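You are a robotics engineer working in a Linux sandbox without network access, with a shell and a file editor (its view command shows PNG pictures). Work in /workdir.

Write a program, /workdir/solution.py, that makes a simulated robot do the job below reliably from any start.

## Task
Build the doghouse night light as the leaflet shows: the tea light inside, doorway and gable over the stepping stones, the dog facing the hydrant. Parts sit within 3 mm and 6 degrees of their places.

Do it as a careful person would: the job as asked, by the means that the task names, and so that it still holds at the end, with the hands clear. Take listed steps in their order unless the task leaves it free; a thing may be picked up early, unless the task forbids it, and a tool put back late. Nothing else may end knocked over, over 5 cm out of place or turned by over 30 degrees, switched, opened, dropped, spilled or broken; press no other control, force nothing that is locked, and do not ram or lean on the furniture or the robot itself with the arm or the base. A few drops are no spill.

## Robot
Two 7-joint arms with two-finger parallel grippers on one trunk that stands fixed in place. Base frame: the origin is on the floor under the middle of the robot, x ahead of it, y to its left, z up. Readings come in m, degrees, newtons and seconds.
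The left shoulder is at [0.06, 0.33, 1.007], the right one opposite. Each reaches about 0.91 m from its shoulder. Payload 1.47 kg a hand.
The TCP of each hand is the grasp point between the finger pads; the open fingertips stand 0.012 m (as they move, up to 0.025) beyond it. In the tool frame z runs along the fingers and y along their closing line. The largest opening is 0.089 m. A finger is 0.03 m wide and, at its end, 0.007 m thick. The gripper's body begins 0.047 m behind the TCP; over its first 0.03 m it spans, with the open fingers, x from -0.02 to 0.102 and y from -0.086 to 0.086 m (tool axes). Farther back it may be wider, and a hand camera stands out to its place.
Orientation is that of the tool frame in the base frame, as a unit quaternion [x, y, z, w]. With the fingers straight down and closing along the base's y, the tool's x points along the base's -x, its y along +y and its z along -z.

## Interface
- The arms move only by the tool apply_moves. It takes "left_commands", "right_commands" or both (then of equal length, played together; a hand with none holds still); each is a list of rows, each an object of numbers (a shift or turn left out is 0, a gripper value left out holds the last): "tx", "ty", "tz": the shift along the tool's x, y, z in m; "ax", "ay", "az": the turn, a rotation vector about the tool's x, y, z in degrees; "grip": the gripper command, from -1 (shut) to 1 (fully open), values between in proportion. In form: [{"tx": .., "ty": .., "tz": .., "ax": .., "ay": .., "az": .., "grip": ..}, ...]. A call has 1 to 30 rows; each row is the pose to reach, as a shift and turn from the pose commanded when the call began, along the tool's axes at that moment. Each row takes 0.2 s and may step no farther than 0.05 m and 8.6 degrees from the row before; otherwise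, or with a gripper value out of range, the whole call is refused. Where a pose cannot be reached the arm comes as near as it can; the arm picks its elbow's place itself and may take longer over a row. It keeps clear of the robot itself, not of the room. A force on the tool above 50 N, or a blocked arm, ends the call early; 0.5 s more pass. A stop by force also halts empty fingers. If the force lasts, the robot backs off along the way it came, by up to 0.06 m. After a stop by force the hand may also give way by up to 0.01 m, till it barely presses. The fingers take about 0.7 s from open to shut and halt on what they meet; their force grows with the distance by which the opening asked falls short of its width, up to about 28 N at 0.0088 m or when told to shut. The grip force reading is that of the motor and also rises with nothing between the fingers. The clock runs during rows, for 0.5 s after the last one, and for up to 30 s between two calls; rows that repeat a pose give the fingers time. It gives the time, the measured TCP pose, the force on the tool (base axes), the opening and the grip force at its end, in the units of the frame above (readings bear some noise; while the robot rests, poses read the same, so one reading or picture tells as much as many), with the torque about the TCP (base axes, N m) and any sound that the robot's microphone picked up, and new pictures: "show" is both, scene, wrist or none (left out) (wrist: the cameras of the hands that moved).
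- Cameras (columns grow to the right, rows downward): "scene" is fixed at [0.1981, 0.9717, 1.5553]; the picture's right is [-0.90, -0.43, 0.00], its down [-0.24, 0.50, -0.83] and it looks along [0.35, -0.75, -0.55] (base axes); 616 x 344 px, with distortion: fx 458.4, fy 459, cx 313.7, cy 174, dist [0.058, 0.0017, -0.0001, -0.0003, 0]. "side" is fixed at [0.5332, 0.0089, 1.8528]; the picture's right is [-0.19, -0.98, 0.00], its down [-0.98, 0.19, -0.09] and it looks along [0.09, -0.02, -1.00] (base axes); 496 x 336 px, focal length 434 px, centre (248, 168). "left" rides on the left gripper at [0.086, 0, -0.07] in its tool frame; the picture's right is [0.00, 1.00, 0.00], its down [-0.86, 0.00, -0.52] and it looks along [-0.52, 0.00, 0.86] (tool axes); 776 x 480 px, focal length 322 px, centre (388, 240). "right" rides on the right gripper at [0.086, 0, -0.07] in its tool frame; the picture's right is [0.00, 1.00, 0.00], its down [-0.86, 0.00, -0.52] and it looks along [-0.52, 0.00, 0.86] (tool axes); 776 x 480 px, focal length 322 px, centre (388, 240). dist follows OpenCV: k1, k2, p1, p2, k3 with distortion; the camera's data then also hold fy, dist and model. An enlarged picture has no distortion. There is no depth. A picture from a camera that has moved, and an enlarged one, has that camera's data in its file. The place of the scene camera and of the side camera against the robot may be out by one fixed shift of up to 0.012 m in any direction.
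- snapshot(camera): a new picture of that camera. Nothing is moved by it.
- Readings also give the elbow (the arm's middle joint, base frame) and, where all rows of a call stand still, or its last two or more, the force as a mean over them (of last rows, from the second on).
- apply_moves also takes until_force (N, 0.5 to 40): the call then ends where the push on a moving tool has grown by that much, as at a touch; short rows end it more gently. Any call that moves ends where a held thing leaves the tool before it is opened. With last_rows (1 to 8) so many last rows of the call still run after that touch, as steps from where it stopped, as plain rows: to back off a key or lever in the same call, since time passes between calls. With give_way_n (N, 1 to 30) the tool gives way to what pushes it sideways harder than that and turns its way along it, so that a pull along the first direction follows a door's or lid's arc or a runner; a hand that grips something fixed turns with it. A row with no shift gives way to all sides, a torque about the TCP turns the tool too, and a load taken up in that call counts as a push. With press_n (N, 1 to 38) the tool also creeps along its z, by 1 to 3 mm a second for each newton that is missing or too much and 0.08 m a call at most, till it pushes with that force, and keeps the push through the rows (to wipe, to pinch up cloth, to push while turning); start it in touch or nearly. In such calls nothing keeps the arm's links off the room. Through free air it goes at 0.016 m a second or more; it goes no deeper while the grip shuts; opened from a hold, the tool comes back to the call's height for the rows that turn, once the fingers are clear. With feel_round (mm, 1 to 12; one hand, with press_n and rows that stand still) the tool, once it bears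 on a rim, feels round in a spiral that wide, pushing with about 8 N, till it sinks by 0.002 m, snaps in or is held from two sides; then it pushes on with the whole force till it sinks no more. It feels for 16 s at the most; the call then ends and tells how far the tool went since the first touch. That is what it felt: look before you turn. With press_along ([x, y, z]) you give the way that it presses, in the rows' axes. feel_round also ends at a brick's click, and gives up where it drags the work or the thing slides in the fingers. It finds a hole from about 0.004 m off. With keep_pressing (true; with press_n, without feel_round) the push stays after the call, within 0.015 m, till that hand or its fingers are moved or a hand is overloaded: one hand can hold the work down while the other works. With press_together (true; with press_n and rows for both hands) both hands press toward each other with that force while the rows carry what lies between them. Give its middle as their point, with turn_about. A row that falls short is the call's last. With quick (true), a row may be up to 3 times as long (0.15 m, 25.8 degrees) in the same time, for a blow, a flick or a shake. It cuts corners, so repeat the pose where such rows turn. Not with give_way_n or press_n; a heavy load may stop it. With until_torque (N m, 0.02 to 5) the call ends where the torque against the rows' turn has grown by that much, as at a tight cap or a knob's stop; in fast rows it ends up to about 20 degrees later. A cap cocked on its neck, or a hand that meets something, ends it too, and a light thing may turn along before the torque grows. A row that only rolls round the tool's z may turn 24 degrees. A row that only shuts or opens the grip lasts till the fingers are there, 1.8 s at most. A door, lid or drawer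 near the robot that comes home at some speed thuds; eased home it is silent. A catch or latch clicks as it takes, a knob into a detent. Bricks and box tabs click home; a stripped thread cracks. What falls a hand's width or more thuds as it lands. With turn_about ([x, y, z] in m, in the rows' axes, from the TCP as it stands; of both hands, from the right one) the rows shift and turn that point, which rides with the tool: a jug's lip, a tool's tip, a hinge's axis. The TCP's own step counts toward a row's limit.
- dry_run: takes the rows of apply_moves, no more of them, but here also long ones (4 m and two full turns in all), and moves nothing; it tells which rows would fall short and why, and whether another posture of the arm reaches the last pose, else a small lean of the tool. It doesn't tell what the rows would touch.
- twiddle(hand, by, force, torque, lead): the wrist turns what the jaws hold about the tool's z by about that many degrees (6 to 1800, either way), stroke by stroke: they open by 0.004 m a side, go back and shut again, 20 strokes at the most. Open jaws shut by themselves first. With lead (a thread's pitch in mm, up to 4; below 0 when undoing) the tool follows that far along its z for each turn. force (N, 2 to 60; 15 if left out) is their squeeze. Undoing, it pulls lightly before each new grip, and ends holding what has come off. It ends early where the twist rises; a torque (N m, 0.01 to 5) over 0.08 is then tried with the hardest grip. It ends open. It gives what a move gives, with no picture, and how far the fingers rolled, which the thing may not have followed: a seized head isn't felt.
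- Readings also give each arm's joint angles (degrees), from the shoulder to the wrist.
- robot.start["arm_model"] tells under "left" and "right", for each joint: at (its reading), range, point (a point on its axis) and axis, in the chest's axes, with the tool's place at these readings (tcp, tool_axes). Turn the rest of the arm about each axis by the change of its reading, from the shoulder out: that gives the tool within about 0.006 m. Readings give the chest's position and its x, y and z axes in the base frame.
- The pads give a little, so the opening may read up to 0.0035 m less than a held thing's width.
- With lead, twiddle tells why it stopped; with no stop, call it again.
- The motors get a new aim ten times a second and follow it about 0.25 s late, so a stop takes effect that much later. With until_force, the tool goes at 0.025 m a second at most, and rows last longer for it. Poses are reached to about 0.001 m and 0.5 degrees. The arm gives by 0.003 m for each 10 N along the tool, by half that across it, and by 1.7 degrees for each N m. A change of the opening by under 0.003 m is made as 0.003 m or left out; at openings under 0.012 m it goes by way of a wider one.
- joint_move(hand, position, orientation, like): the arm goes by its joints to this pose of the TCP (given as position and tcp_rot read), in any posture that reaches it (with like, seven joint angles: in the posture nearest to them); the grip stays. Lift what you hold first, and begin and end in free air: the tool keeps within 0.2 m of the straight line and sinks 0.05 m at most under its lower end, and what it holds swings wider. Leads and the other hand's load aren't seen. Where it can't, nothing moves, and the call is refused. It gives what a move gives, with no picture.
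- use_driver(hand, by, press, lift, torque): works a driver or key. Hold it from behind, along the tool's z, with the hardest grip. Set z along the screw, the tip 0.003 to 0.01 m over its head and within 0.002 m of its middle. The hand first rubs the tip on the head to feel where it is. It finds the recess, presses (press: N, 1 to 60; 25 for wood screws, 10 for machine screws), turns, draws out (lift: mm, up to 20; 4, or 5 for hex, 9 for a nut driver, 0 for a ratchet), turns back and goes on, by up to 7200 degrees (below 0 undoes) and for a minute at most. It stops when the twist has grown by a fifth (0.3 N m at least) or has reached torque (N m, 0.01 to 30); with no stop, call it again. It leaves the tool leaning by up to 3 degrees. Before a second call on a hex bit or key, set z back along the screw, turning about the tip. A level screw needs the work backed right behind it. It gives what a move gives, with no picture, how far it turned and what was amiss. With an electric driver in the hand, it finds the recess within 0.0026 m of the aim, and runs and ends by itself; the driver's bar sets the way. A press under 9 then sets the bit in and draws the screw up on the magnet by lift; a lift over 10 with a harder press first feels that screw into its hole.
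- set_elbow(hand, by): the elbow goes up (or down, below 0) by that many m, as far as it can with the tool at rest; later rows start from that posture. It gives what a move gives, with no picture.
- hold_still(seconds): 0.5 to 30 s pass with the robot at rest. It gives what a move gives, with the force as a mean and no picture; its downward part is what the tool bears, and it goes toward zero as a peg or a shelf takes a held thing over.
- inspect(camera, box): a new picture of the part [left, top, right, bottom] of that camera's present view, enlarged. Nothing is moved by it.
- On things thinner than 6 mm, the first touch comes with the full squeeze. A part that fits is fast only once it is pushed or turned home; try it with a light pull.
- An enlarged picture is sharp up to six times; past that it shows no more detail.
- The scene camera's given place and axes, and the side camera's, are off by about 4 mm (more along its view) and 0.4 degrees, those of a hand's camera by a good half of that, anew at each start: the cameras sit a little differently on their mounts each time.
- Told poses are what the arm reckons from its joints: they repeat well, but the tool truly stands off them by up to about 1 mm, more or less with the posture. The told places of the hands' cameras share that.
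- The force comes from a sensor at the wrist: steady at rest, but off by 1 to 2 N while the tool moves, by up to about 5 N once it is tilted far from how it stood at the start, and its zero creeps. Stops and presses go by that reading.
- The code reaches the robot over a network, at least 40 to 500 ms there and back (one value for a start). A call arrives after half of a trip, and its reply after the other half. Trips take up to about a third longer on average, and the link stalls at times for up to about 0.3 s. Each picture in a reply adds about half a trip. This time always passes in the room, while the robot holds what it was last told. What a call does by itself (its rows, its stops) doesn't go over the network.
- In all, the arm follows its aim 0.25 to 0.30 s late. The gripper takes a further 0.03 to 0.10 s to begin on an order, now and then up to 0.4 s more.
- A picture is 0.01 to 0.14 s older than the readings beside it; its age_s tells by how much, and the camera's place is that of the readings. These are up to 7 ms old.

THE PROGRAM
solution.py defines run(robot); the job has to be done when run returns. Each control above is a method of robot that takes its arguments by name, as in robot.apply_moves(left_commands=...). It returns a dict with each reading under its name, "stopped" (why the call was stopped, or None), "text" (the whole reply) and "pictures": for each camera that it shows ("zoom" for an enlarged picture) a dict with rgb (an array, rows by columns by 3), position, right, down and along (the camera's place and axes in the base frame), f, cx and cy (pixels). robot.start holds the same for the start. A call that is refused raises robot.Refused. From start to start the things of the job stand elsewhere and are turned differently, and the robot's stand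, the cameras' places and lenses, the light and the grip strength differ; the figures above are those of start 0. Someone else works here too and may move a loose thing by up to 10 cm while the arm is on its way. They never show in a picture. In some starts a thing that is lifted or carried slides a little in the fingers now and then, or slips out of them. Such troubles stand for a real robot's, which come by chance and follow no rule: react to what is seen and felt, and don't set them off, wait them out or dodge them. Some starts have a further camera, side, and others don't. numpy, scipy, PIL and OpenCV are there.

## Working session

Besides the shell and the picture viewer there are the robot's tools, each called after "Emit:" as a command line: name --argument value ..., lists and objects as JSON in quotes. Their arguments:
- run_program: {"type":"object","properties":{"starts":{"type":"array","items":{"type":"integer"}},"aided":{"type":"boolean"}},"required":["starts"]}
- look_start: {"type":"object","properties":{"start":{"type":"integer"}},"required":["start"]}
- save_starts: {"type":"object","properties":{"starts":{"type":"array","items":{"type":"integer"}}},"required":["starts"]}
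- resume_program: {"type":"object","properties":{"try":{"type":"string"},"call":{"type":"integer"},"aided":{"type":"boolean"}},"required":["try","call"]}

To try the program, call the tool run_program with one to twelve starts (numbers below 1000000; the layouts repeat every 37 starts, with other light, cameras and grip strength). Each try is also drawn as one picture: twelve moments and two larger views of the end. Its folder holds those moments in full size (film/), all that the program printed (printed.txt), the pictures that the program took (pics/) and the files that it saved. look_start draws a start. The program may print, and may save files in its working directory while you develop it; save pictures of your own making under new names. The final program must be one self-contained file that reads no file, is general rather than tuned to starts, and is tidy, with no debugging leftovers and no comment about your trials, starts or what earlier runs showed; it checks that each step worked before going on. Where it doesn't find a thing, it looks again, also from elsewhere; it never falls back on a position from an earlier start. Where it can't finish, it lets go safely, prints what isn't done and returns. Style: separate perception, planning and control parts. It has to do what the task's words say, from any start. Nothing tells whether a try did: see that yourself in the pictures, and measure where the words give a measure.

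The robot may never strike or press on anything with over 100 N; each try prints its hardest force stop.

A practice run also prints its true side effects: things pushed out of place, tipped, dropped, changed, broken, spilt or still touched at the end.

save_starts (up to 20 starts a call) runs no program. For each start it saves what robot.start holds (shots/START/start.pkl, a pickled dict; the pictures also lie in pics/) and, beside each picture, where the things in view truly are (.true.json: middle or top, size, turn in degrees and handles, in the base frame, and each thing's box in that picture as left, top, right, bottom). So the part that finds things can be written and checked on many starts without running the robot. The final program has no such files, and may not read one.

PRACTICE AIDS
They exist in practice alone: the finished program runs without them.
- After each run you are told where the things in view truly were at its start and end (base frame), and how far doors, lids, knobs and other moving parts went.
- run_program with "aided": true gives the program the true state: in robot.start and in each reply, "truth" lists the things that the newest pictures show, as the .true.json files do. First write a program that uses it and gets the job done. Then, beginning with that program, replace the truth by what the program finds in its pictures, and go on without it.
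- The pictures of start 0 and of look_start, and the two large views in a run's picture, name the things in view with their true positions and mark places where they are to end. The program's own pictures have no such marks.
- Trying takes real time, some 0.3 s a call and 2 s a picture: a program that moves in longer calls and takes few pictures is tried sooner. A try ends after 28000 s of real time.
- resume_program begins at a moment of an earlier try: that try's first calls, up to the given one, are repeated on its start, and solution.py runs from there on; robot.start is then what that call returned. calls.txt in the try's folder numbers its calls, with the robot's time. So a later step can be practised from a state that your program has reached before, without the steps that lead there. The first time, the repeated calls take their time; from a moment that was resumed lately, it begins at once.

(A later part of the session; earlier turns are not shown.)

```bash
cd /workdir && cat src/j_build.py
```

```text
# ======================================================================
# Control: looking for the parts
# ======================================================================

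STEEP, ANY, OBLIQUE = (74, 86), (50, 62, 74, 86), (30, 42, 54)

# Stretches of the table (mm on the tray), the arm that looks at each, and from how many sides.
SURVEY = [(((-200, 220), (100, 490)), 0, 3), (((-200, 160), (-160, 140)), 0, 2),
          (((-200, 220), (-380, -40)), 1, 4), (((-200, 220), (-560, -260)), 1, 3)]
TABLE = (-205, 265), (-580, 520)
SEARCH_HEIGHTS = (-20, -5, 12)
SEARCH_ORDER = [ROOF, TEA_LIGHT, TREE, HYDRANT, DOG, BONE, DOORWAY, WALL, FENCE, HOUSE_POST, FENCE_POST]


def around(centre, across, up=0.0):
    """The corners of a box round a point."""
    return centre + box(across, across, up)


class Scout:
    """Moves the cameras about until the places of all parts are known."""

    def __init__(self, crew):
        self.crew = crew
        self.last_eyes = collections.defaultdict(list)

    @property
    def scene(self):
        return self.crew.scene

    def begin(self):
        self.crew.scene = Scene(self.find_plate())
        views = self.survey()
        errors = self.scene.calibrate(views)
        for arm in self.crew.arms:
            arm.mount, arm.cast = errors.get(arm.side, (arm.mount, arm.cast))
        self.scene.search_all(views, self.scene.grid(*TABLE, SEARCH_HEIGHTS, 5), self.missing())
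        self.scene.clutter = find_clutter(self.scene.evidence(views), self.scene.tray)

    def find_plate(self):
        for y in (0.0, 0.15, -0.15):
            points = np.array([(x, y + dy, PLATE_HEIGHT) for x in np.linspace(0.46, 0.74, 5)
                               for dy in np.linspace(-0.23, 0.25, 5)])
            for arm in self.crew.arms:
                plates = map(fit_plate, self.crew.pictures(points, 0.45, [(60, 75)], [arm]))
                plate = next(filter(None, plates), None)
                if plate:
                    return plate
        raise Trouble("the base plate is not in sight")

    def fresh_pictures(self, topic, *wishes, **options):
        """Views from other sides than the last time that this topic was looked at."""
        views = self.crew.pictures(*wishes, earlier=self.last_eyes[topic], **options)
        self.last_eyes[topic] = [view.eye for view in views[1:]]
        return views

    def survey(self):
        views = []
        for stretch, index, count in SURVEY:
            points = self.scene.grid(*stretch, [RACK_TOP], 60)
            views += self.fresh_pictures(stretch, points, 0.4, [STEEP] + [ANY] * (count - 1), [self.crew.arms[index]])
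        return views

    def missing(self):
        return sorted((p for p in self.scene.parts if p.T is None), key=lambda p: SEARCH_ORDER.index(p.kind))

    def update(self):
        """Looks for parts that have gone missing, or that are needed now, and studies those only glimpsed."""
        def wanted():
            needed = {seat.kind for seat in self.scene.open_seats[:1]} - {part.kind for part in self.scene.loose()}
            return [part for part in self.missing() if not part.sought or part.kind in needed]

        for _ in range(2):
            for part in wanted():
                if part.T is None and part.last_seen is not None:
                    self.search_near(part)
            if wanted():
                self.search_table()
            for part in self.missing():
                part.sought = True
            for part in self.scene.loose():
                if not part.studied:
                    self.study(part)
            if all(part.sought for part in self.missing()):
                return

    def search_near(self, part):
        x, y, _ = carry(inverse(self.scene.tray.T), carry(part.last_seen, part.shape.middle)) / MM
        stretch = [np.clip((c - 135, c + 135), *limits) for c, limits in zip((x, y), TABLE)]
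        views = self.fresh_pictures(part, self.scene.grid(*stretch, [RACK_TOP], 45), 0.3, [STEEP, ANY, ANY])
        self.scene.anchor(views)
        self.scene.search_all(views, self.scene.grid(*stretch, SEARCH_HEIGHTS, 4), self.missing())

    def search_table(self):
        views = self.survey()
        self.scene.anchor(views)
        self.scene.review(views, self.scene.loose())
        self.scene.search_all(views, self.scene.grid(*TABLE, (*SEARCH_HEIGHTS, 40, 80), 5), self.missing())

    def study(self, part):
        points = carry(part.T, part.shape.skin_point[::1 + len(part.shape.skin_point) // 40])
        points = np.vstack([points, part.middle + 0.03 * Z])
        window = around(part.middle, part.shape.radius + 0.025, part.shape.radius)
        views = self.fresh_pictures(part, points, 0.22, [(62, 74, 86), OBLIQUE], window=window, through=[part])
        self.scene.study(views, part)

    def audit(self):
        """Looks over the plate: at all that is built on it, and for what may have fallen there."""
        scene = self.scene
        points = scene.grid((-80, 45), (-125, 45), [0, 50], 30, scene.plate)
        window = scene.grid((-110, 80), (-160, 85), [-20, 120], 120, scene.plate)
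        views = self.fresh_pictures("plate", points, 0.3, [STEEP, OBLIQUE, OBLIQUE], window=window,
                                    through=list(scene.built.values()))
        scene.audit(views)
        scene.search_all(views, scene.grid((-110, 80), (-160, 85), (*SEARCH_HEIGHTS, 40), 4), self.missing())


# ======================================================================
# Control: building
# ======================================================================

TOUCH = 5.0
PATIENCE = 24
SIDESTEPS = np.array([(0, 0), (0, 0), (0.3, 0.6), (-0.3, -0.6), (-1, 1), (1, -1)]) * MM


class Builder:
    def __init__(self, robot):
        self.crew = Crew(robot)
        self.scout = Scout(self.crew)
        self.patience, self.in_doubt = PATIENCE, False

    @property
    def scene(self):
        return self.crew.scene

    def build(self):
        """Works on the first open seat till none is left, or till many attempts have brought no progress."""
        self.crew.unfold()
        self.scout.begin()
        most = 0
        while self.patience > 0 and (self.scene.open_seats or self.in_doubt):
            self.patience -= 1
            try:
                self.look()
                if self.scene.open_seats:
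                    self.work_on(self.scene.open_seats[0])
            except Trouble as trouble:
                print(f"Setback: {trouble}")
                self.in_doubt = True
                with contextlib.suppress(Trouble):
                    self.recover()
            if len(self.scene.built) > most:
                most, self.patience = len(self.scene.built), PATIENCE

    def look(self):
        self.scout.update()
        if self.in_doubt:
            self.scout.audit()
            self.scout.update()
            self.in_doubt = False

    def work_on(self, seat):
        """Makes one transfer toward filling a seat. The work is looked over before the roof shuts it, and when done."""
        transfer = next_transfer(self.scene, self.crew.arms, seat)
        if transfer is None:
            self.patience -= 4
            for part in self.scene.loose():
                part.studied &= part.kind is not seat.kind
            raise Trouble(f"no {seat.kind.name} can be brought to its place")
        try:
            self.take(transfer)
            self.put(transfer)
        except Trouble:
            transfer.part.failures[transfer.manner] += transfer.part.T is not None
            raise
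        left = self.scene.open_seats
        self.in_doubt = not left or (left[0].kind is ROOF and seat.kind is not ROOF)

    def take(self, transfer):
        arm, part, grip, scene = transfer.arm, transfer.part, transfer.grip, self.scene
        depth, (postures, onward) = scene.seat_of(part).depth, transfer.postures
        opening = finger_room(part.T @ grip.tool, grip.width, depth, scene.obstacles(part))
        self.crew.make_room(arm, joint_line(arm, postures[2], onward[2]))
        self.crew.spread(arm, opening)
        self.crew.bring(arm, part.T @ grip.tool @ shift(z=-STAND_OFF), postures[1], postures)

        view = arm.close_up(around(part.middle, part.shape.radius + 0.03, 0.02))
        if not scene.confirm(view, part):
            raise Trouble("something is not where it was")
        arm.trust(view)

        tool = part.T @ grip.tool
        stopped = arm.line(tool @ shift(z=-0.8 * STAND_OFF), until_force=6) or arm.line(tool, until_force=6)
        if stopped and gap(arm.T, tool)[0] < 1.5 * MM:
            stopped = None
        scene.unbuild(part)
        if not stopped:
            arm.open_to(0.0)
        if stopped or not arm.holds(grip.width):
            arm.open_to(opening)
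            arm.line(arm.T @ shift(z=-STAND_OFF), step=0.01)
            raise Trouble(stopped or "the jaws did not close on it")
        scene.held, arm.load, arm.grasp, arm.width = part, part, inverse(grip.tool), grip.width
        stopped = arm.line(moved(arm.T, (depth + 2 * HOVER) * Z), until_force=15)
        if stopped or not arm.holds(grip.width):
            raise Trouble(stopped or "it slipped out of the jaws")

    def put(self, transfer):
        arm, seat, scene = transfer.arm, transfer.seat, self.scene

        def tool(height, sidestep=(0, 0)):
            target = scene.true_pose(seat) @ shift(*sidestep)
            return moved(target, height * Z) @ transfer.symmetry @ inverse(arm.grasp)

        postures = postures_at(arm, tool(0), seat.depth, scene.obstacles())
        if postures is None:
            raise Trouble("the place is out of reach with this hold")
        self.crew.bring(arm, tool(seat.depth + 2 * HOVER), postures[2], postures)
        eyes = []
        for attempt, sidestep in enumerate(SIDESTEPS):
            observer = self.post_observer(arm, seat, postures, eyes)
            for _ in range(3):
                self.sight(arm, observer, seat)
                level = moved(tool(0), (arm.T[2, 3] - tool(0)[2, 3]) * Z)
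                distance, angle = gap(arm.T, level)
                if distance < 2.5 * MM and angle < 2.5:
                    break
                if not hand_clear(arm, tool(seat.depth + 1.5 * HOVER), scene.obstacles(), MM):
                    raise Trouble("no room for the hand with this hold")
                self.guarded(arm, tool(seat.depth + 1.5 * HOVER))
            room = release_room(tool(0), arm.width, seat.depth, scene.obstacles())
            if room is None:
                raise Trouble("no room for the fingers with this hold")
            short, opening = room
            depth = max(seat.depth - short, 0)
            self.guarded(arm, tool(short + depth + 4 * MM, sidestep))
            height = self.lower(arm, depth, lambda height: tool(short + height, sidestep), TOUCH + attempt)
            if height < (2 if depth else 4) * MM:
                return self.release(arm, observer, seat, opening)
            self.guarded(arm, moved(arm.T, (depth + 1.5 * HOVER - height) * Z), 20)
        raise Trouble("it does not go in")

    def lower(self, arm, depth, tool_at, force):
        """Lowers the held part till it bears; once it is in, it is pushed more firmly. Gives its height over the seat."""
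        heights = np.r_[depth + np.arange(3, -4, -1) * MM, np.arange(depth - 5 * MM, -3.5 * MM, -2 * MM)]
        for push in (force, force + 6):
            arm.follow([tool_at(height) for height in heights], until_force=push)
            if not arm.holds(arm.width):
                raise Trouble("it slipped out of the jaws")
            height = arm.T[2, 3] - tool_at(0)[2, 3]
            if not 2 * MM < height < depth - 2.5 * MM:
                break
            heights = np.arange(height, -4 * MM, -1.5 * MM)
        return height

    def guarded(self, arm, goal, force=8):
        stopped = arm.line(goal, until_force=force)
        if stopped:
            raise Trouble(stopped)

    def post_observer(self, arm, seat, postures, eyes):
        """Has the other arm watch the held part and its seat, if it can."""
        part, mouth = arm.load, seat.T[:3, 3] + seat.depth * Z
        low = part.shape.skin_point[np.argsort(part.shape.skin_point @ part.T[2, :3])]
        low = carry(part.T, low[:int(0.6 * len(low)):1 + len(low) // 40])
        points = np.vstack([low, around(mouth + 2 * MM * Z, 0.4 * part.shape.radius)[::2]])
        for distance in (0.24, 0.36):
            outlook = Outlook(points, distance, (25, 35, 45, 55), [arm.camera[:3, 3], *eyes], arm.T[:3, 1])
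            observer = self.crew.aim(outlook, [arm.partner], postures)
            if observer:
                eyes.append(observer.camera[:3, 3])
                return observer
        return None

    def watch(self, arm, observer, part, seat):
        """Views of a part at a seat by the arm's own camera and by the observer's."""
        window = np.vstack([carry(part.T, part.shape.corners), around(seat.T[:3, 3], 0.05)])
        views = [arm.close_up(window)]
        if observer:
            hand = [Body(hand_shape(arm.opening, as_screen), arm.T) for as_screen in (True, False)]
            views.append(observer.close_up(window, hand))
        return views

    def sight(self, arm, observer, seat):
        """Measures how the part sits in the hand, and how the hand stands to the seat."""
        views = self.watch(arm, observer, arm.load, seat)
        if not arm.holds(arm.width):
            raise Trouble("it slipped out of the jaws")
        cameras = self.scene.anchor(views)
        if observer and seat in self.scene.seats and self.scene.follow_plate(views):
            cameras = self.scene.anchor(views)
        arm.trust(views[0])
        arm.load.T = arm.T @ arm.grasp
        if not self.scene.locate_held(views, cameras, arm.T, seat):
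            raise Trouble("it does not show in the hand")
        arm.trust(views[0])
        arm.grasp = inverse(arm.T) @ arm.load.T

    def release(self, arm, observer, seat, opening):
        part = self.let_go(arm, opening)
        if seat.depth:
            if self.scene.check_seated(self.watch(arm, observer, part, seat), part, seat):
                if seat in self.scene.seats:
                    self.scene.built[seat] = part
            else:
                raise Trouble("it does not sit right")

    def let_go(self, arm, opening):
        part = arm.load
        self.scene.held = arm.load = None
        part.studied = part.dropped = False
        arm.open_to(max(opening, 13 * MM))
        arm.line(arm.T @ shift(z=-STAND_OFF), step=5 * MM, until_force=10)
        return part

    def recover(self):
        """Gets the hands empty and off whatever they have met."""
        for arm in self.crew.arms:
            if arm.load and not arm.holds(arm.width):
                arm.load.dropped = True
                self.scene.forget(arm.load)
                self.scene.held = arm.load = None
            if arm.load:
                self.set_down(arm)

    def set_down(self, arm):
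        """Puts what an arm holds into a rack or on the mat."""
        planner = Planner(self.scene, [arm], arm.load)
        for transfer in itertools.islice(planner.refuges(Grip(inverse(arm.grasp), arm.width)), 2):
            try:
                return self.put(transfer)
            except Trouble:
                if not arm.load or not arm.holds(arm.width):
                    return self.recover()
        for place in planner.resting_places(as_it_is=True):
            tool = moved(place.T, 0.035 * Z) @ inverse(arm.grasp)
            q, met = arm.chain.solve([tool])
            if met[0] and self.crew.travel(arm, tool, q[0]):
                break
        arm.line(moved(arm.T, (PLATE_HEIGHT - 0.05 - arm.load.bottom) * Z), step=3 * MM, until_force=3)
        self.let_go(arm, arm.width + 10 * MM)

    def finish(self):
        """Lets go of what is still held, and takes the hands away."""
        with contextlib.suppress(Trouble):
            self.recover()
        for arm in 2 * self.crew.arms:
            with contextlib.suppress(Trouble):
                self.crew.park(arm)


def run(robot):
    builder = Builder(robot)
    try:
        builder.build()
    except (Trouble, robot.Refused) as trouble:
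        print(f"Stopped: {trouble}")
    builder.finish()
    undone = [seat.kind.name for seat in builder.scene.open_seats] if builder.scene else ["everything"]
    print("Not in place: " + ", ".join(undone) if undone else "The doghouse is built.")
```

```bash
cd /workdir && cat src/c_kit.py src/b_shape.py
```

```text
# ======================================================================
# The kit. Plate and tray have their origin in the middle of the house, level with
# the plate's top; the stepping stones lie toward -x. A part has its origin where
# it is seated, and z up.
# ======================================================================

PITCH = 75.0
HOUSE_HOLES = [(x * PITCH / 2, y * PITCH / 2) for y in (1, -1) for x in (1, -1)]
FENCE_HOLES = [(x * PITCH / 2, -1.5 * PITCH) for x in (1, -1)]
TREE_HOLE, HYDRANT_HOLE, DOG_SLOT = (0.0, -81.5), (-72.5, -122.5), (-72.5, -62.5)
SLOT_MIDDLES = [(x, y) for x in (90, 5) for y in (150, 245, 340)] + [(-85, 150)]
MAT_TOP, TABLE_TOP, RACK_TOP = -20.0, -31.0, -5.0
PLATE_HEIGHT = 0.771
TRAY_FROM_PLATE = shift(2.5 * MM, -2.5 * MM)
ROUND_PEG = lathe((2.5, -12), (4, -10), (4, 0), corners=14)


def plate_shape():
    rims = [oblong(x, y, 4.87, 4.87) for x, y in HOUSE_HOLES + FENCE_HOLES]
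    rims += [oval(0, 0, 19.75, corners=40), oval(*TREE_HOLE, 4.4), oval(*HYDRANT_HOLE, 4.4),
             oblong(*DOG_SLOT, 4.4, 11.35)]
    board, recess = box((-92.4, 59.5), (-142.4, 67.5), (-18.0, 0.0)), lathe((19.75, -1), (19.75, 0), corners=40)
    return Shape([(board, "grass"), (recess, "wood")], [on_top(rim, 0.0) for rim in rims], spacing=2.0)


def table_shape():
    return Shape([(box((-212.0, 600.0), 700.0, (TABLE_TOP - 60, TABLE_TOP)), "table")], spacing=50.0)


def tray_shape():
    height = (MAT_TOP + 0.25, RACK_TOP)
    racks = [box((x - 11, x + 11), (105.0, 390.0), height) for x in (90, 5, -85)]
    racks += [box((80.0, 110.0), (-465.0, -175.0), height), box((-10.0, 20.0), (-445.0, -335.0), height)]
    rims = [oblong(95, y, 4.8, 4.8) for y in range(-195, -446, -50)] + [oval(5, y, 4.4) for y in (-357, -423)]
    rims += [oblong(x, y, 2.7, 33) for x, y in SLOT_MIDDLES] + [oblong(-85, 245, 4.4, 11.4)]
    board, mat = (box((-165.0, 135.0), (-475.0, 405.0), (low, MAT_TOP)) for low in (TABLE_TOP, MAT_TOP - 0.3))
    return Shape([(board, "wood"), (mat, "mat")] + [(rack, "wood", 0.3) for rack in racks],
                 [on_top(rim, RACK_TOP) for rim in rims], spacing=4.0)


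def post_shape(height, colour):
    bars = [box(x, y, (0.0, height)) for x in ((-9, -3), (3, 9)) for y in ((-9, -3), (3, 9))]
    return Shape([(bar, colour, 0.8) for bar in bars]
                 + [(box(4.5, 4.5, (0.0, height)), colour), (peg(4.5, 4.5, 14), "wood")])


def wall_shape():
    outline = [(s * x, z) for s in (1, -1) for x, z in ((30.5, 0), (32.5, 3), (32.5, 62), (30.5, 65))]
    return Shape([(slab(outline, 2.5), "white", 0.6)],
                 [on_side(oval(0, 32.5, 11.2), y) for y in (2.5, -2.5)], spacing=2.0)


def doorway_shape():
    outlines = [[(s * x, z) for x, z in half] for s in (1, -1) for half in (
        ((16, 0), (30.5, 0), (32.5, 3), (32.5, 62), (30.5, 65), (16, 65)),
        ((16, 30), (14.8, 36.1), (16, 65), (14.8, 65)), ((14.8, 36.1), (11.3, 41.3), (11.3, 65), (14.8, 65)),
        ((11.3, 41.3), (6.1, 44.8), (6.1, 65), (11.3, 65)), ((6.1, 44.8), (0, 46), (0, 65), (6.1, 65)))]
    return Shape([(slab(outline, 2.5), "blue", 0.6) for outline in outlines], spacing=2.0)


def fence_shape():
    pickets = [slab([(x - 5, 0), (x + 5, 0), (x + 5, 29.5), (x, 34.3), (x - 5, 29.5)], 2.5)
               for x in np.linspace(-27.5, 27.5, 5)]
    rails = [box(30, 1.5, z) for z in ((5, 10), (20, 25))]
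    return Shape([(p, "white", 0.6) for p in pickets] + [(r, "white") for r in rails], spacing=2.0)


def roof_shape():
    slopes = [slab([(s * 54.2, 0), (s * 49.6, 0), (s * 8, 31.3), (s * 8, 35.1)], 51) for s in (1, -1)]
    gable = slab([(-47, 0), (47, 0), (8, 31.5), (-8, 31.5)], 46.8)
    plug = [peg(33.5, 27.4, 7), peg(27.4, 33.5, 7)]
    return Shape([(p, "red", 0.3) for p in slopes + [box(8, 52, (31.5, 53))]]
                 + [(gable, "white")] + [(p, "wood") for p in plug],
                 [on_top(oblong(0, 0, 4.4, 4.4), 53)], spacing=3.0)


def bone_shape():
    knobs = [slab(oval(x, z, 6.5, corners=14), 6) for x in (-21, 21) for z in (4.5, 13.5)]
    return Shape([(p, "cream", 0.5) for p in knobs + [box(21, 6, (0, 18))]] + [(peg(4, 4, 12), "wood")])


def tea_light_shape():
    return Shape([(lathe((19, 0), (19, 18), corners=32), "white", 1.2),
                  (lathe((2.5, 18), (4.2, 26), (3, 31), (0.7, 38), corners=12), "flame")])


def hydrant_shape():
    nozzles = [carry(turn(Z, a) @ turn(Y, 90), lathe((3.5, 0), (3.5, length), corners=10)) + (0, 0, 17)
               for a, length in ((90, 10), (180, 10.5), (270, 10))]
    body = [lathe((9.6, 0), (9.6, 3)), lathe((8, 3), (8, 25)),
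            lathe((9.6, 25), (8.8, 28), (6, 33)), lathe((2, 33), (2, 36.5), corners=10)]
    return Shape([(p, "yellow") for p in body + nozzles] + [(ROUND_PEG, "wood")], spacing=1.2)


def tree_shape():
    crown = lathe((12, 22), (17, 28), (17, 46), (12, 60), (3, 71.5))
    return Shape([(crown, "leaf"), (lathe((7, 0), (5.5, 22), corners=14), "bark"), (ROUND_PEG, "wood")])


def dog_shape():
    trunk = [(-19.6, 13.5), (-17.6, 11.5), (16, 11.5), (18.5, 14.5), (18.5, 22), (16, 24.8), (-17.2, 24.8), (-19.6, 22.5)]
    head = [(11.3, 23.5), (18, 21.7), (32, 27.3), (32, 30.3), (20, 37.3), (13.2, 36.8), (11.3, 35.3)]
    tail = [(-20, 21.3), (-16, 23.8), (-24, 34), (-26.6, 32.6)]
    ear = [(10.8, 25), (13.5, 22.6), (16.6, 25.5), (16.6, 35.8), (11.4, 35.8)]
    fur = [slab(head, 6.2), slab(tail, 2.5), box((-19.2, -13), 6.2, (3, 12.5)), box((9.6, 16), 6.2, (3, 12.5))]
    return Shape([(slab(trunk, 6.8), "fur", 2.2)] + [(p, "fur", 0.8) for p in fur]
                 + [(slab(ear, 7), "bark", 0.4), (box((30.5, 33), 3.2, (27, 31)), "bark", 0.5),
                    (box(22.9, 7, (0, 3.3)), "leaf", 0.6), (peg(11, 4, 12), "wood")])


def leaflet_shape():
    sheet = carry(turn(Y, 30), box((0, 3), 210, (0, 298))) + (0, 0, 4)
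    return Shape([(sheet, "white"), (box((0, 190), 210, (0, 3)), "white")], spacing=8.0)


@dataclass(eq=False)
class Site:
    """Where jaws get a hold: their closing axis, their width (mm) and the patch (a flat box) that they press."""
    axis: np.ndarray
    width: float
    patch: np.ndarray
    flaw: float = 0.0


@dataclass(eq=False)
class Kind:
    """folds: in how many turns about z the part is the same. twirls: turns in which it only looks alike.

    ups: the directions that may point up when the part is laid down on the mat.
    """
    name: str
    shape: Shape
    folds: int
    sites: list
    twirls: tuple = ()
    ups: tuple = (Y, -Y)
    reversible: bool = False

    def symmetries(self):
        turns = [turn(Z, 360 * k / self.folds) for k in range(self.folds)]
        return turns + [T @ self.shape.upside_down for T in turns if self.reversible]


@dataclass(eq=False)
class Part(Body):
    """A part of the kit. Its pose is None while it is not known."""
    kind: Kind
    studied: bool = False
    last_seen: np.ndarray = None
    sought: bool = False
    dropped: bool = False
    failures: collections.Counter = field(default_factory=collections.Counter)

    def put(self, T):
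        """Takes a pose; a round part gets the turn about its axis that keeps its y axis level."""
        if T is not None and self.kind.folds == ROUND and abs(T[2, 2]) < 0.99:
            T = T @ turn(Z, heading(T[2, :2]))
        self.T = T


@dataclass(eq=False)
class Seat:
    """A place for a kind of part on a host, and how far the part slides in (0 where it is just laid down)."""
    kind: Kind
    host: Body
    local: np.ndarray
    depth: float

    @property
    def T(self):
        return self.host.T @ self.local

    def nearest(self, T):
        """Of the poses in which a part sits here, the one that is turned most like T."""
        return min((self.T @ S for S in self.kind.symmetries), key=lambda home: gap(home, T)[1])

    def misfit(self, T):
        """How far (m, degrees) a part at T is from sitting here."""
        if self.kind.folds == ROUND:
            return np.linalg.norm(T[:3, 3] - self.T[:3, 3]), angle_between(T[:3, 2], self.T[:3, 2])
        return gap(self.nearest(T), T)

    def holds(self, T):
        """Whether a part at T is home in this seat."""
        distance, angle = self.misfit(T)
        return distance < 2.4 * MM and angle < 5.3

    def engages(self, T):
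        """Whether a part at T is in this seat, home or not."""
        T = max((T @ S for S in self.kind.symmetries), key=lambda T: T[2, 2]) if self.kind.reversible else T
        x, y, z = carry(inverse(self.T), T[:3, 3])
        return np.hypot(x, y) < 3 * MM and -3 * MM < z < self.depth - MM and T[2, 2] > 0.97


def sites_round(width, heights, flaw=0.0):
    return [Site(direction(a, 0), width, carry(turn(Z, a), box(0, 1, heights)), flaw) for a in range(0, 180, 30)]


def site_upright(low, high, x, y, flaw):
    """A hold on a part's top and bottom."""
    return Site(Z, high - low, box(x, y, ((low + high) / 2,) * 2), flaw)


def post_kind(name, height, colour):
    sites = [Site(X, 18, box(0, 9, (0, height))), Site(Y, 18, box(9, 0, (0, height))),
             site_upright(-14, height, 3, 3, 4)]
    return Kind(name, post_shape(height, colour), 4, sites, twirls=(0, 30, 60), ups=ANY_SIDE)


ROUND = 12
ANY_SIDE = (X, -X, Y, -Y)
TEA_LIGHT = Kind("tea light", tea_light_shape(), ROUND, sites_round(38, (1, 17)), ups=(Z, Y, -Y, X, -X))
HOUSE_POST = post_kind("house post", 66, "bark")
FENCE_POST = post_kind("fence post", 36, "wood")
POSTS = HOUSE_POST, FENCE_POST
WALL = Kind("window wall", wall_shape(), 2, reversible=True, sites=[
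    Site(Y, 5, box(32, 0, (0, 65))), Site(X, 65, box(0, 2.5, (3, 62)), 3), site_upright(0, 65, 30, 2.5, 3)])
DOORWAY = Kind("doorway wall", doorway_shape(), 2, [
    Site(Y, 5, box(32, 0, (46, 65))), Site(X, 65, box(0, 2.5, (3, 62)), 3),
    *[Site(Y, 5, box(leg, 0, (0, 46)), 1) for leg in ((-32, -16), (16, 32))],
    *[site_upright(0, 65, leg, 2.5, 4) for leg in ((-30, -16), (16, 30))]])
FENCE = Kind("picket fence", fence_shape(), 2, [
    Site(Y, 5, box(32, 0, (0, 31))), Site(X, 65, box(0, 2.5, (0, 29)), 3), site_upright(0, 34.3, 20, 2.5, 4)])
ROOF = Kind("roof", roof_shape(), 2, ups=(Z, Y, -Y), sites=[
    Site(X, 16, box(0, 52, (35, 53))), Site(X, 67, box(0, 27, (-5.5, 0)), 3), Site(Y, 67, box(27, 0, (-5.5, 0)), 3)])
BONE = Kind("bone sign", bone_shape(), 2, [
    Site(Y, 12, box(26, 0, (0, 18))), Site(X, 55, box(0, 5.5, (4, 14)), 3), site_upright(-12, 18, 3, 3, 5),
    *[site_upright(-2, 20, knob, 5.5, 4) for knob in ((-22, -20), (20, 22))]])
TREE = Kind("tree", tree_shape(), ROUND, sites_round(34, (28, 46)), ups=ANY_SIDE)
HYDRANT = Kind("hydrant", hydrant_shape(), 1, twirls=tuple(range(0, 360, 30)), ups=ANY_SIDE, sites=[
    Site(Y, 20, box(3, 0, (14, 26))), Site(X, 20, box(0, 3, (14, 26)), 1), *sites_round(21, (14, 26), 3),
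    site_upright(-12, 36.5, 1.5, 1.5, 5)])
DOG = Kind("dog", dog_shape(), 1, [
    Site(Y, 14, box((-18, 17), 0, (12, 25))), Site(X, 59.6, box((3.1, 3.3), 2.5, (27, 33)), 5),
    Site(X, 45.8, box(0, 6.5, (0, 3.3)), 6), site_upright(-12, 24.8, (-10, 6), 3, 4)])


def at(x, y, z=0.0, yaw=0.0):
    """A pose from millimetres and degrees."""
    return shift(x * MM, y * MM, z * MM) @ turn(Z, yaw)


# The leaflet's steps: the kind of part, its pose on the plate, and how far (mm) it slides in.
HALF = PITCH / 2
STEPS = [
    (TEA_LIGHT, at(0, 0, -4), 4),
    *[(HOUSE_POST, at(x, y), 14) for x, y in HOUSE_HOLES],
    (WALL, at(HALF, 0, yaw=90), 66), (WALL, at(0, HALF), 66), (WALL, at(0, -HALF), 66),
    (DOORWAY, at(-HALF, 0, yaw=90), 66),
    *[(FENCE_POST, at(x, y), 14) for x, y in FENCE_HOLES],
    (FENCE, at(HALF, -PITCH, yaw=90), 66), (FENCE, at(-HALF, -PITCH, yaw=90), 66), (FENCE, at(0, -3 * HALF), 36),
    (ROOF, at(0, 0, 66, yaw=90), 7),
    (BONE, at(0, 0, 119, yaw=90), 12),
    (TREE, at(*TREE_HOLE), 12), (DOG, at(*DOG_SLOT, yaw=-90), 12), (HYDRANT, at(*HYDRANT_HOLE), 12),
]

# The parts that come standing in the tray's racks; and, in the form of the steps, all seats in the racks.
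POST_HOLES = [at(95, y, RACK_TOP + 2) for y in range(-195, -446, -50)]
PANEL_SLOTS = [at(x, y, -18.3, 90) for x, y in SLOT_MIDDLES]
BONE_HOLE = at(-85, 340, RACK_TOP + 2, 90)
RACKED = [*[(HOUSE_POST, T) for T in POST_HOLES[:4]], *zip([WALL] * 3 + [DOORWAY] + [FENCE] * 3, PANEL_SLOTS),
          (BONE, BONE_HOLE)]
RACK_SEATS = [
    *[(kind, T, 12) for kind in (HOUSE_POST, FENCE_POST) for T in POST_HOLES],
    *[(kind, T, 13.3) for kind in (WALL, DOORWAY, FENCE) for T in PANEL_SLOTS],
    (BONE, BONE_HOLE, 10),
    *[(DOG, at(-85, 245, RACK_TOP, yaw), 12) for yaw in (90, -90)],
    *[(kind, at(5, y, RACK_TOP, yaw), 12) for y in (-357, -423)
      for kind, yaw in ((TREE, 0), (HYDRANT, 0), (HYDRANT, 120), (HYDRANT, 240))],
]


# ======================================================================
# Shapes: unions of convex pieces, written down in millimetres
# ======================================================================

def box(x, y, z):
    """Corners of a box; each side is a (low, high) pair, or a half width."""
    sides = [side if isinstance(side, tuple) else (-side, side) for side in (x, y, z)]
    return np.array(list(itertools.product(*sides)), float)


def slab(outline, half):
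    """An outline in x and z, drawn out along y."""
    sides = half if isinstance(half, tuple) else (-half, half)
    return np.array([(x, y, z) for x, z in outline for y in sides], float)


def oval(x, y, rx, ry=None, corners=24):
    a = np.linspace(0, 2 * np.pi, corners, endpoint=False)
    return np.column_stack([x + rx * np.cos(a), y + (ry or rx) * np.sin(a)])


def oblong(x, y, hx, hy):
    return np.array([(x - hx, y - hy), (x + hx, y - hy), (x + hx, y + hy), (x - hx, y + hy)])


def lathe(*profile, corners=20):
    """A body of revolution about z, from (radius, height) pairs."""
    return np.array([(x, y, z) for r, z in profile for x, y in oval(0, 0, r, corners=corners)])


def peg(hx, hy, length, top=0.0, chamfer=1.5):
    return np.vstack([box(hx, hy, (chamfer - length, top)),
                      box(hx - chamfer, hy - chamfer, (-length, top))])


def on_top(outline, z):
    """A closed line on a level face."""
    return np.array([(x, y, z) for x, y in outline], float), Z


def on_side(outline, y):
    """A closed line on a face that looks along y."""
    return np.array([(x, y, z) for x, z in outline], float), np.sign(y) * Y


def cut_line(a, b, spacing):
    """Evenly spread points on a line, and the length that each stands for."""
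    length = np.linalg.norm(b - a)
    n = max(1, round(length / spacing))
    return a + np.outer((np.arange(n) + 0.5) / n, b - a), length / n


class Shape:
    """Holds the faces of its pieces, and sample points on its edges and its skin.

    A piece is (corners, colour) or (corners, colour, radius of its rounded edges).
    Marks are lines on flat faces: the rims of holes.
    """

    def __init__(self, pieces, marks=(), spacing=1.5):
        hulls = [ConvexHull(piece[0] * MM) for piece in pieces]
        faces = [np.unique(h.equations.round(6) + 0.0, axis=0) for h in hulls]
        self.planes = np.vstack(faces)
        self.first_plane = np.cumsum([0] + [len(f) for f in faces[:-1]])
        self.corners = np.vstack([h.points[h.vertices] for h in hulls])
        self.piece_corners = [h.points[h.vertices] for h in hulls]
        self.colours = [piece[1] for piece in pieces]
        self.low, self.high = self.corners.min(0), self.corners.max(0)
        self.middle = (self.low + self.high) / 2
        self.radius = np.linalg.norm(self.corners - self.middle, axis=1).max()
        self._sample_edges(pieces, hulls, marks, spacing * MM)
        self._sample_skin(hulls, 2 * spacing * MM)
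        probes = np.vstack([self.corners, self.edge_point[~self.edge_is_mark]])
        self.probes = probes[np.sort(np.unique((probes / (2 * MM)).round(), axis=0, return_index=True)[1])]

    @property
    def upside_down(self):
        """The half turn about x through the shape's middle."""
        return shift(*self.middle) @ turn(X, 180) @ shift(*-self.middle)

    def piece_distances(self, points):
        """How far each point is outside each piece (a lower bound; negative inside)."""
        heights = points @ self.planes[:, :3].T + self.planes[:, 3]
        return np.maximum.reduceat(heights, self.first_plane, axis=1)

    def distance(self, points):
        return self.piece_distances(points).min(1)

    def hides(self, eye, points):
        """Which points cannot be seen from the eye."""
        at_eye = self.planes[:, :3] @ eye + self.planes[:, 3]
        rise = (points - eye) @ self.planes[:, :3].T
        crossing = -at_eye / np.where(rise == 0, 1e-12, rise)
        enter = np.maximum.reduceat(np.where(rise < 0, crossing, 0), self.first_plane, axis=1)
        leave = np.minimum.reduceat(np.where(rise >= 0, crossing, 1), self.first_plane, axis=1)
        return (enter < np.minimum(leave, 1)).any(1)

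    def _sample_edges(self, pieces, hulls, marks, spacing):
        rows = []
        for index, (piece, hull) in enumerate(zip(pieces, hulls)):
            rounding = piece[2] * MM if len(piece) > 2 else 0.0
            for i, neighbours in enumerate(hull.neighbors):
                for k, j in enumerate(neighbours):
                    n1, n2 = hull.equations[i, :3], hull.equations[j, :3]
                    if j > i and n1 @ n2 < 0.9999:
                        a, b = hull.points[np.delete(hull.simplices[i], k)]
                        points, length = cut_line(a, b, spacing)
                        rows += [np.r_[p, unit(b - a), n1, n2, length, rounding, index] for p in points]
        for line, normal in marks:
            for a, b in zip(line * MM, np.roll(line, 1, axis=0) * MM):
                points, length = cut_line(a, b, spacing)
                rows += [np.r_[p, unit(b - a), normal, normal, length, 0, -1] for p in points]
        rows = np.array(rows)
        owner = rows[:, 14].astype(int)
        depth = self.piece_distances(rows[:, :3])
        alike = np.array(self.colours)[owner, None] == np.array(self.colours)
        buried = depth < np.where(alike, 0.05 * MM, -0.05 * MM)
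        buried[np.arange(len(rows)), owner] = False
        on_skin = np.abs(depth.min(1)) < 0.1 * MM
        rows = rows[np.where(owner < 0, on_skin, ~buried.any(1))]
        self.edge_point, self.edge_along = rows[:, 0:3], rows[:, 3:6]
        self.edge_n1, self.edge_n2 = rows[:, 6:9], rows[:, 9:12]
        self.edge_length, self.edge_rounding = rows[:, 12], rows[:, 13]
        self.edge_is_mark = rows[:, 14] < 0
        self.edge_is_sharp = self.edge_is_mark | (np.sum(self.edge_n1 * self.edge_n2, 1) < 0.72)

    def _sample_skin(self, hulls, spacing):
        rng = np.random.default_rng(0)
        points, normals, owners = [], [], []
        for index, hull in enumerate(hulls):
            triangles = hull.points[hull.simplices]
            area = np.linalg.norm(np.cross(*(triangles[:, 1:] - triangles[:, :1]).swapaxes(0, 1)), axis=1)
            n = int(hull.area / spacing ** 2) + 1
            chosen = np.searchsorted(np.cumsum(area) / area.sum(), (np.arange(n) + 0.5) / n)
            points.append(np.einsum("nk,nkj->nj", rng.dirichlet((1, 1, 1), n), triangles[chosen]))
            normals.append(hull.equations[chosen, :3])
            owners.append(np.full(n, index))
        points, normals, owners = map(np.concatenate, (points, normals, owners))
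        bare = self.distance(points + 0.1 * MM * normals) > 0
        self.skin_point, self.skin_normal = points[bare], normals[bare]
        self.skin_colour = np.array(self.colours)[owners[bare]]


@dataclass(eq=False)
class Body:
    """A shape at a pose in the robot's base frame."""
    shape: Shape
    T: np.ndarray

    @property
    def middle(self):
        return carry(self.T, self.shape.middle)

    @property
    def bottom(self):
        return (self.shape.corners @ self.T[2, :3]).min() + self.T[2, 3]

    def distance(self, points):
        return self.shape.distance(carry(inverse(self.T), points))

    def touches(self, points, margin):
        """Which points come within margin of the body."""
        local = carry(inverse(self.T), points)
        close = np.all((local > self.shape.low - margin) & (local < self.shape.high + margin), -1)
        close[close] = self.shape.distance(local[close]) < margin
        return close

    def hides(self, eye, points):
        hidden = np.zeros(len(points), bool)
        rays, offset = unit(points - eye), self.middle - eye
        near = np.flatnonzero(offset @ offset - (rays @ offset) ** 2 < self.shape.radius ** 2)
        if len(near):
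            back = inverse(self.T)
            hidden[near] = self.shape.hides(carry(back, eye), carry(back, points[near]))
        return hidden
```

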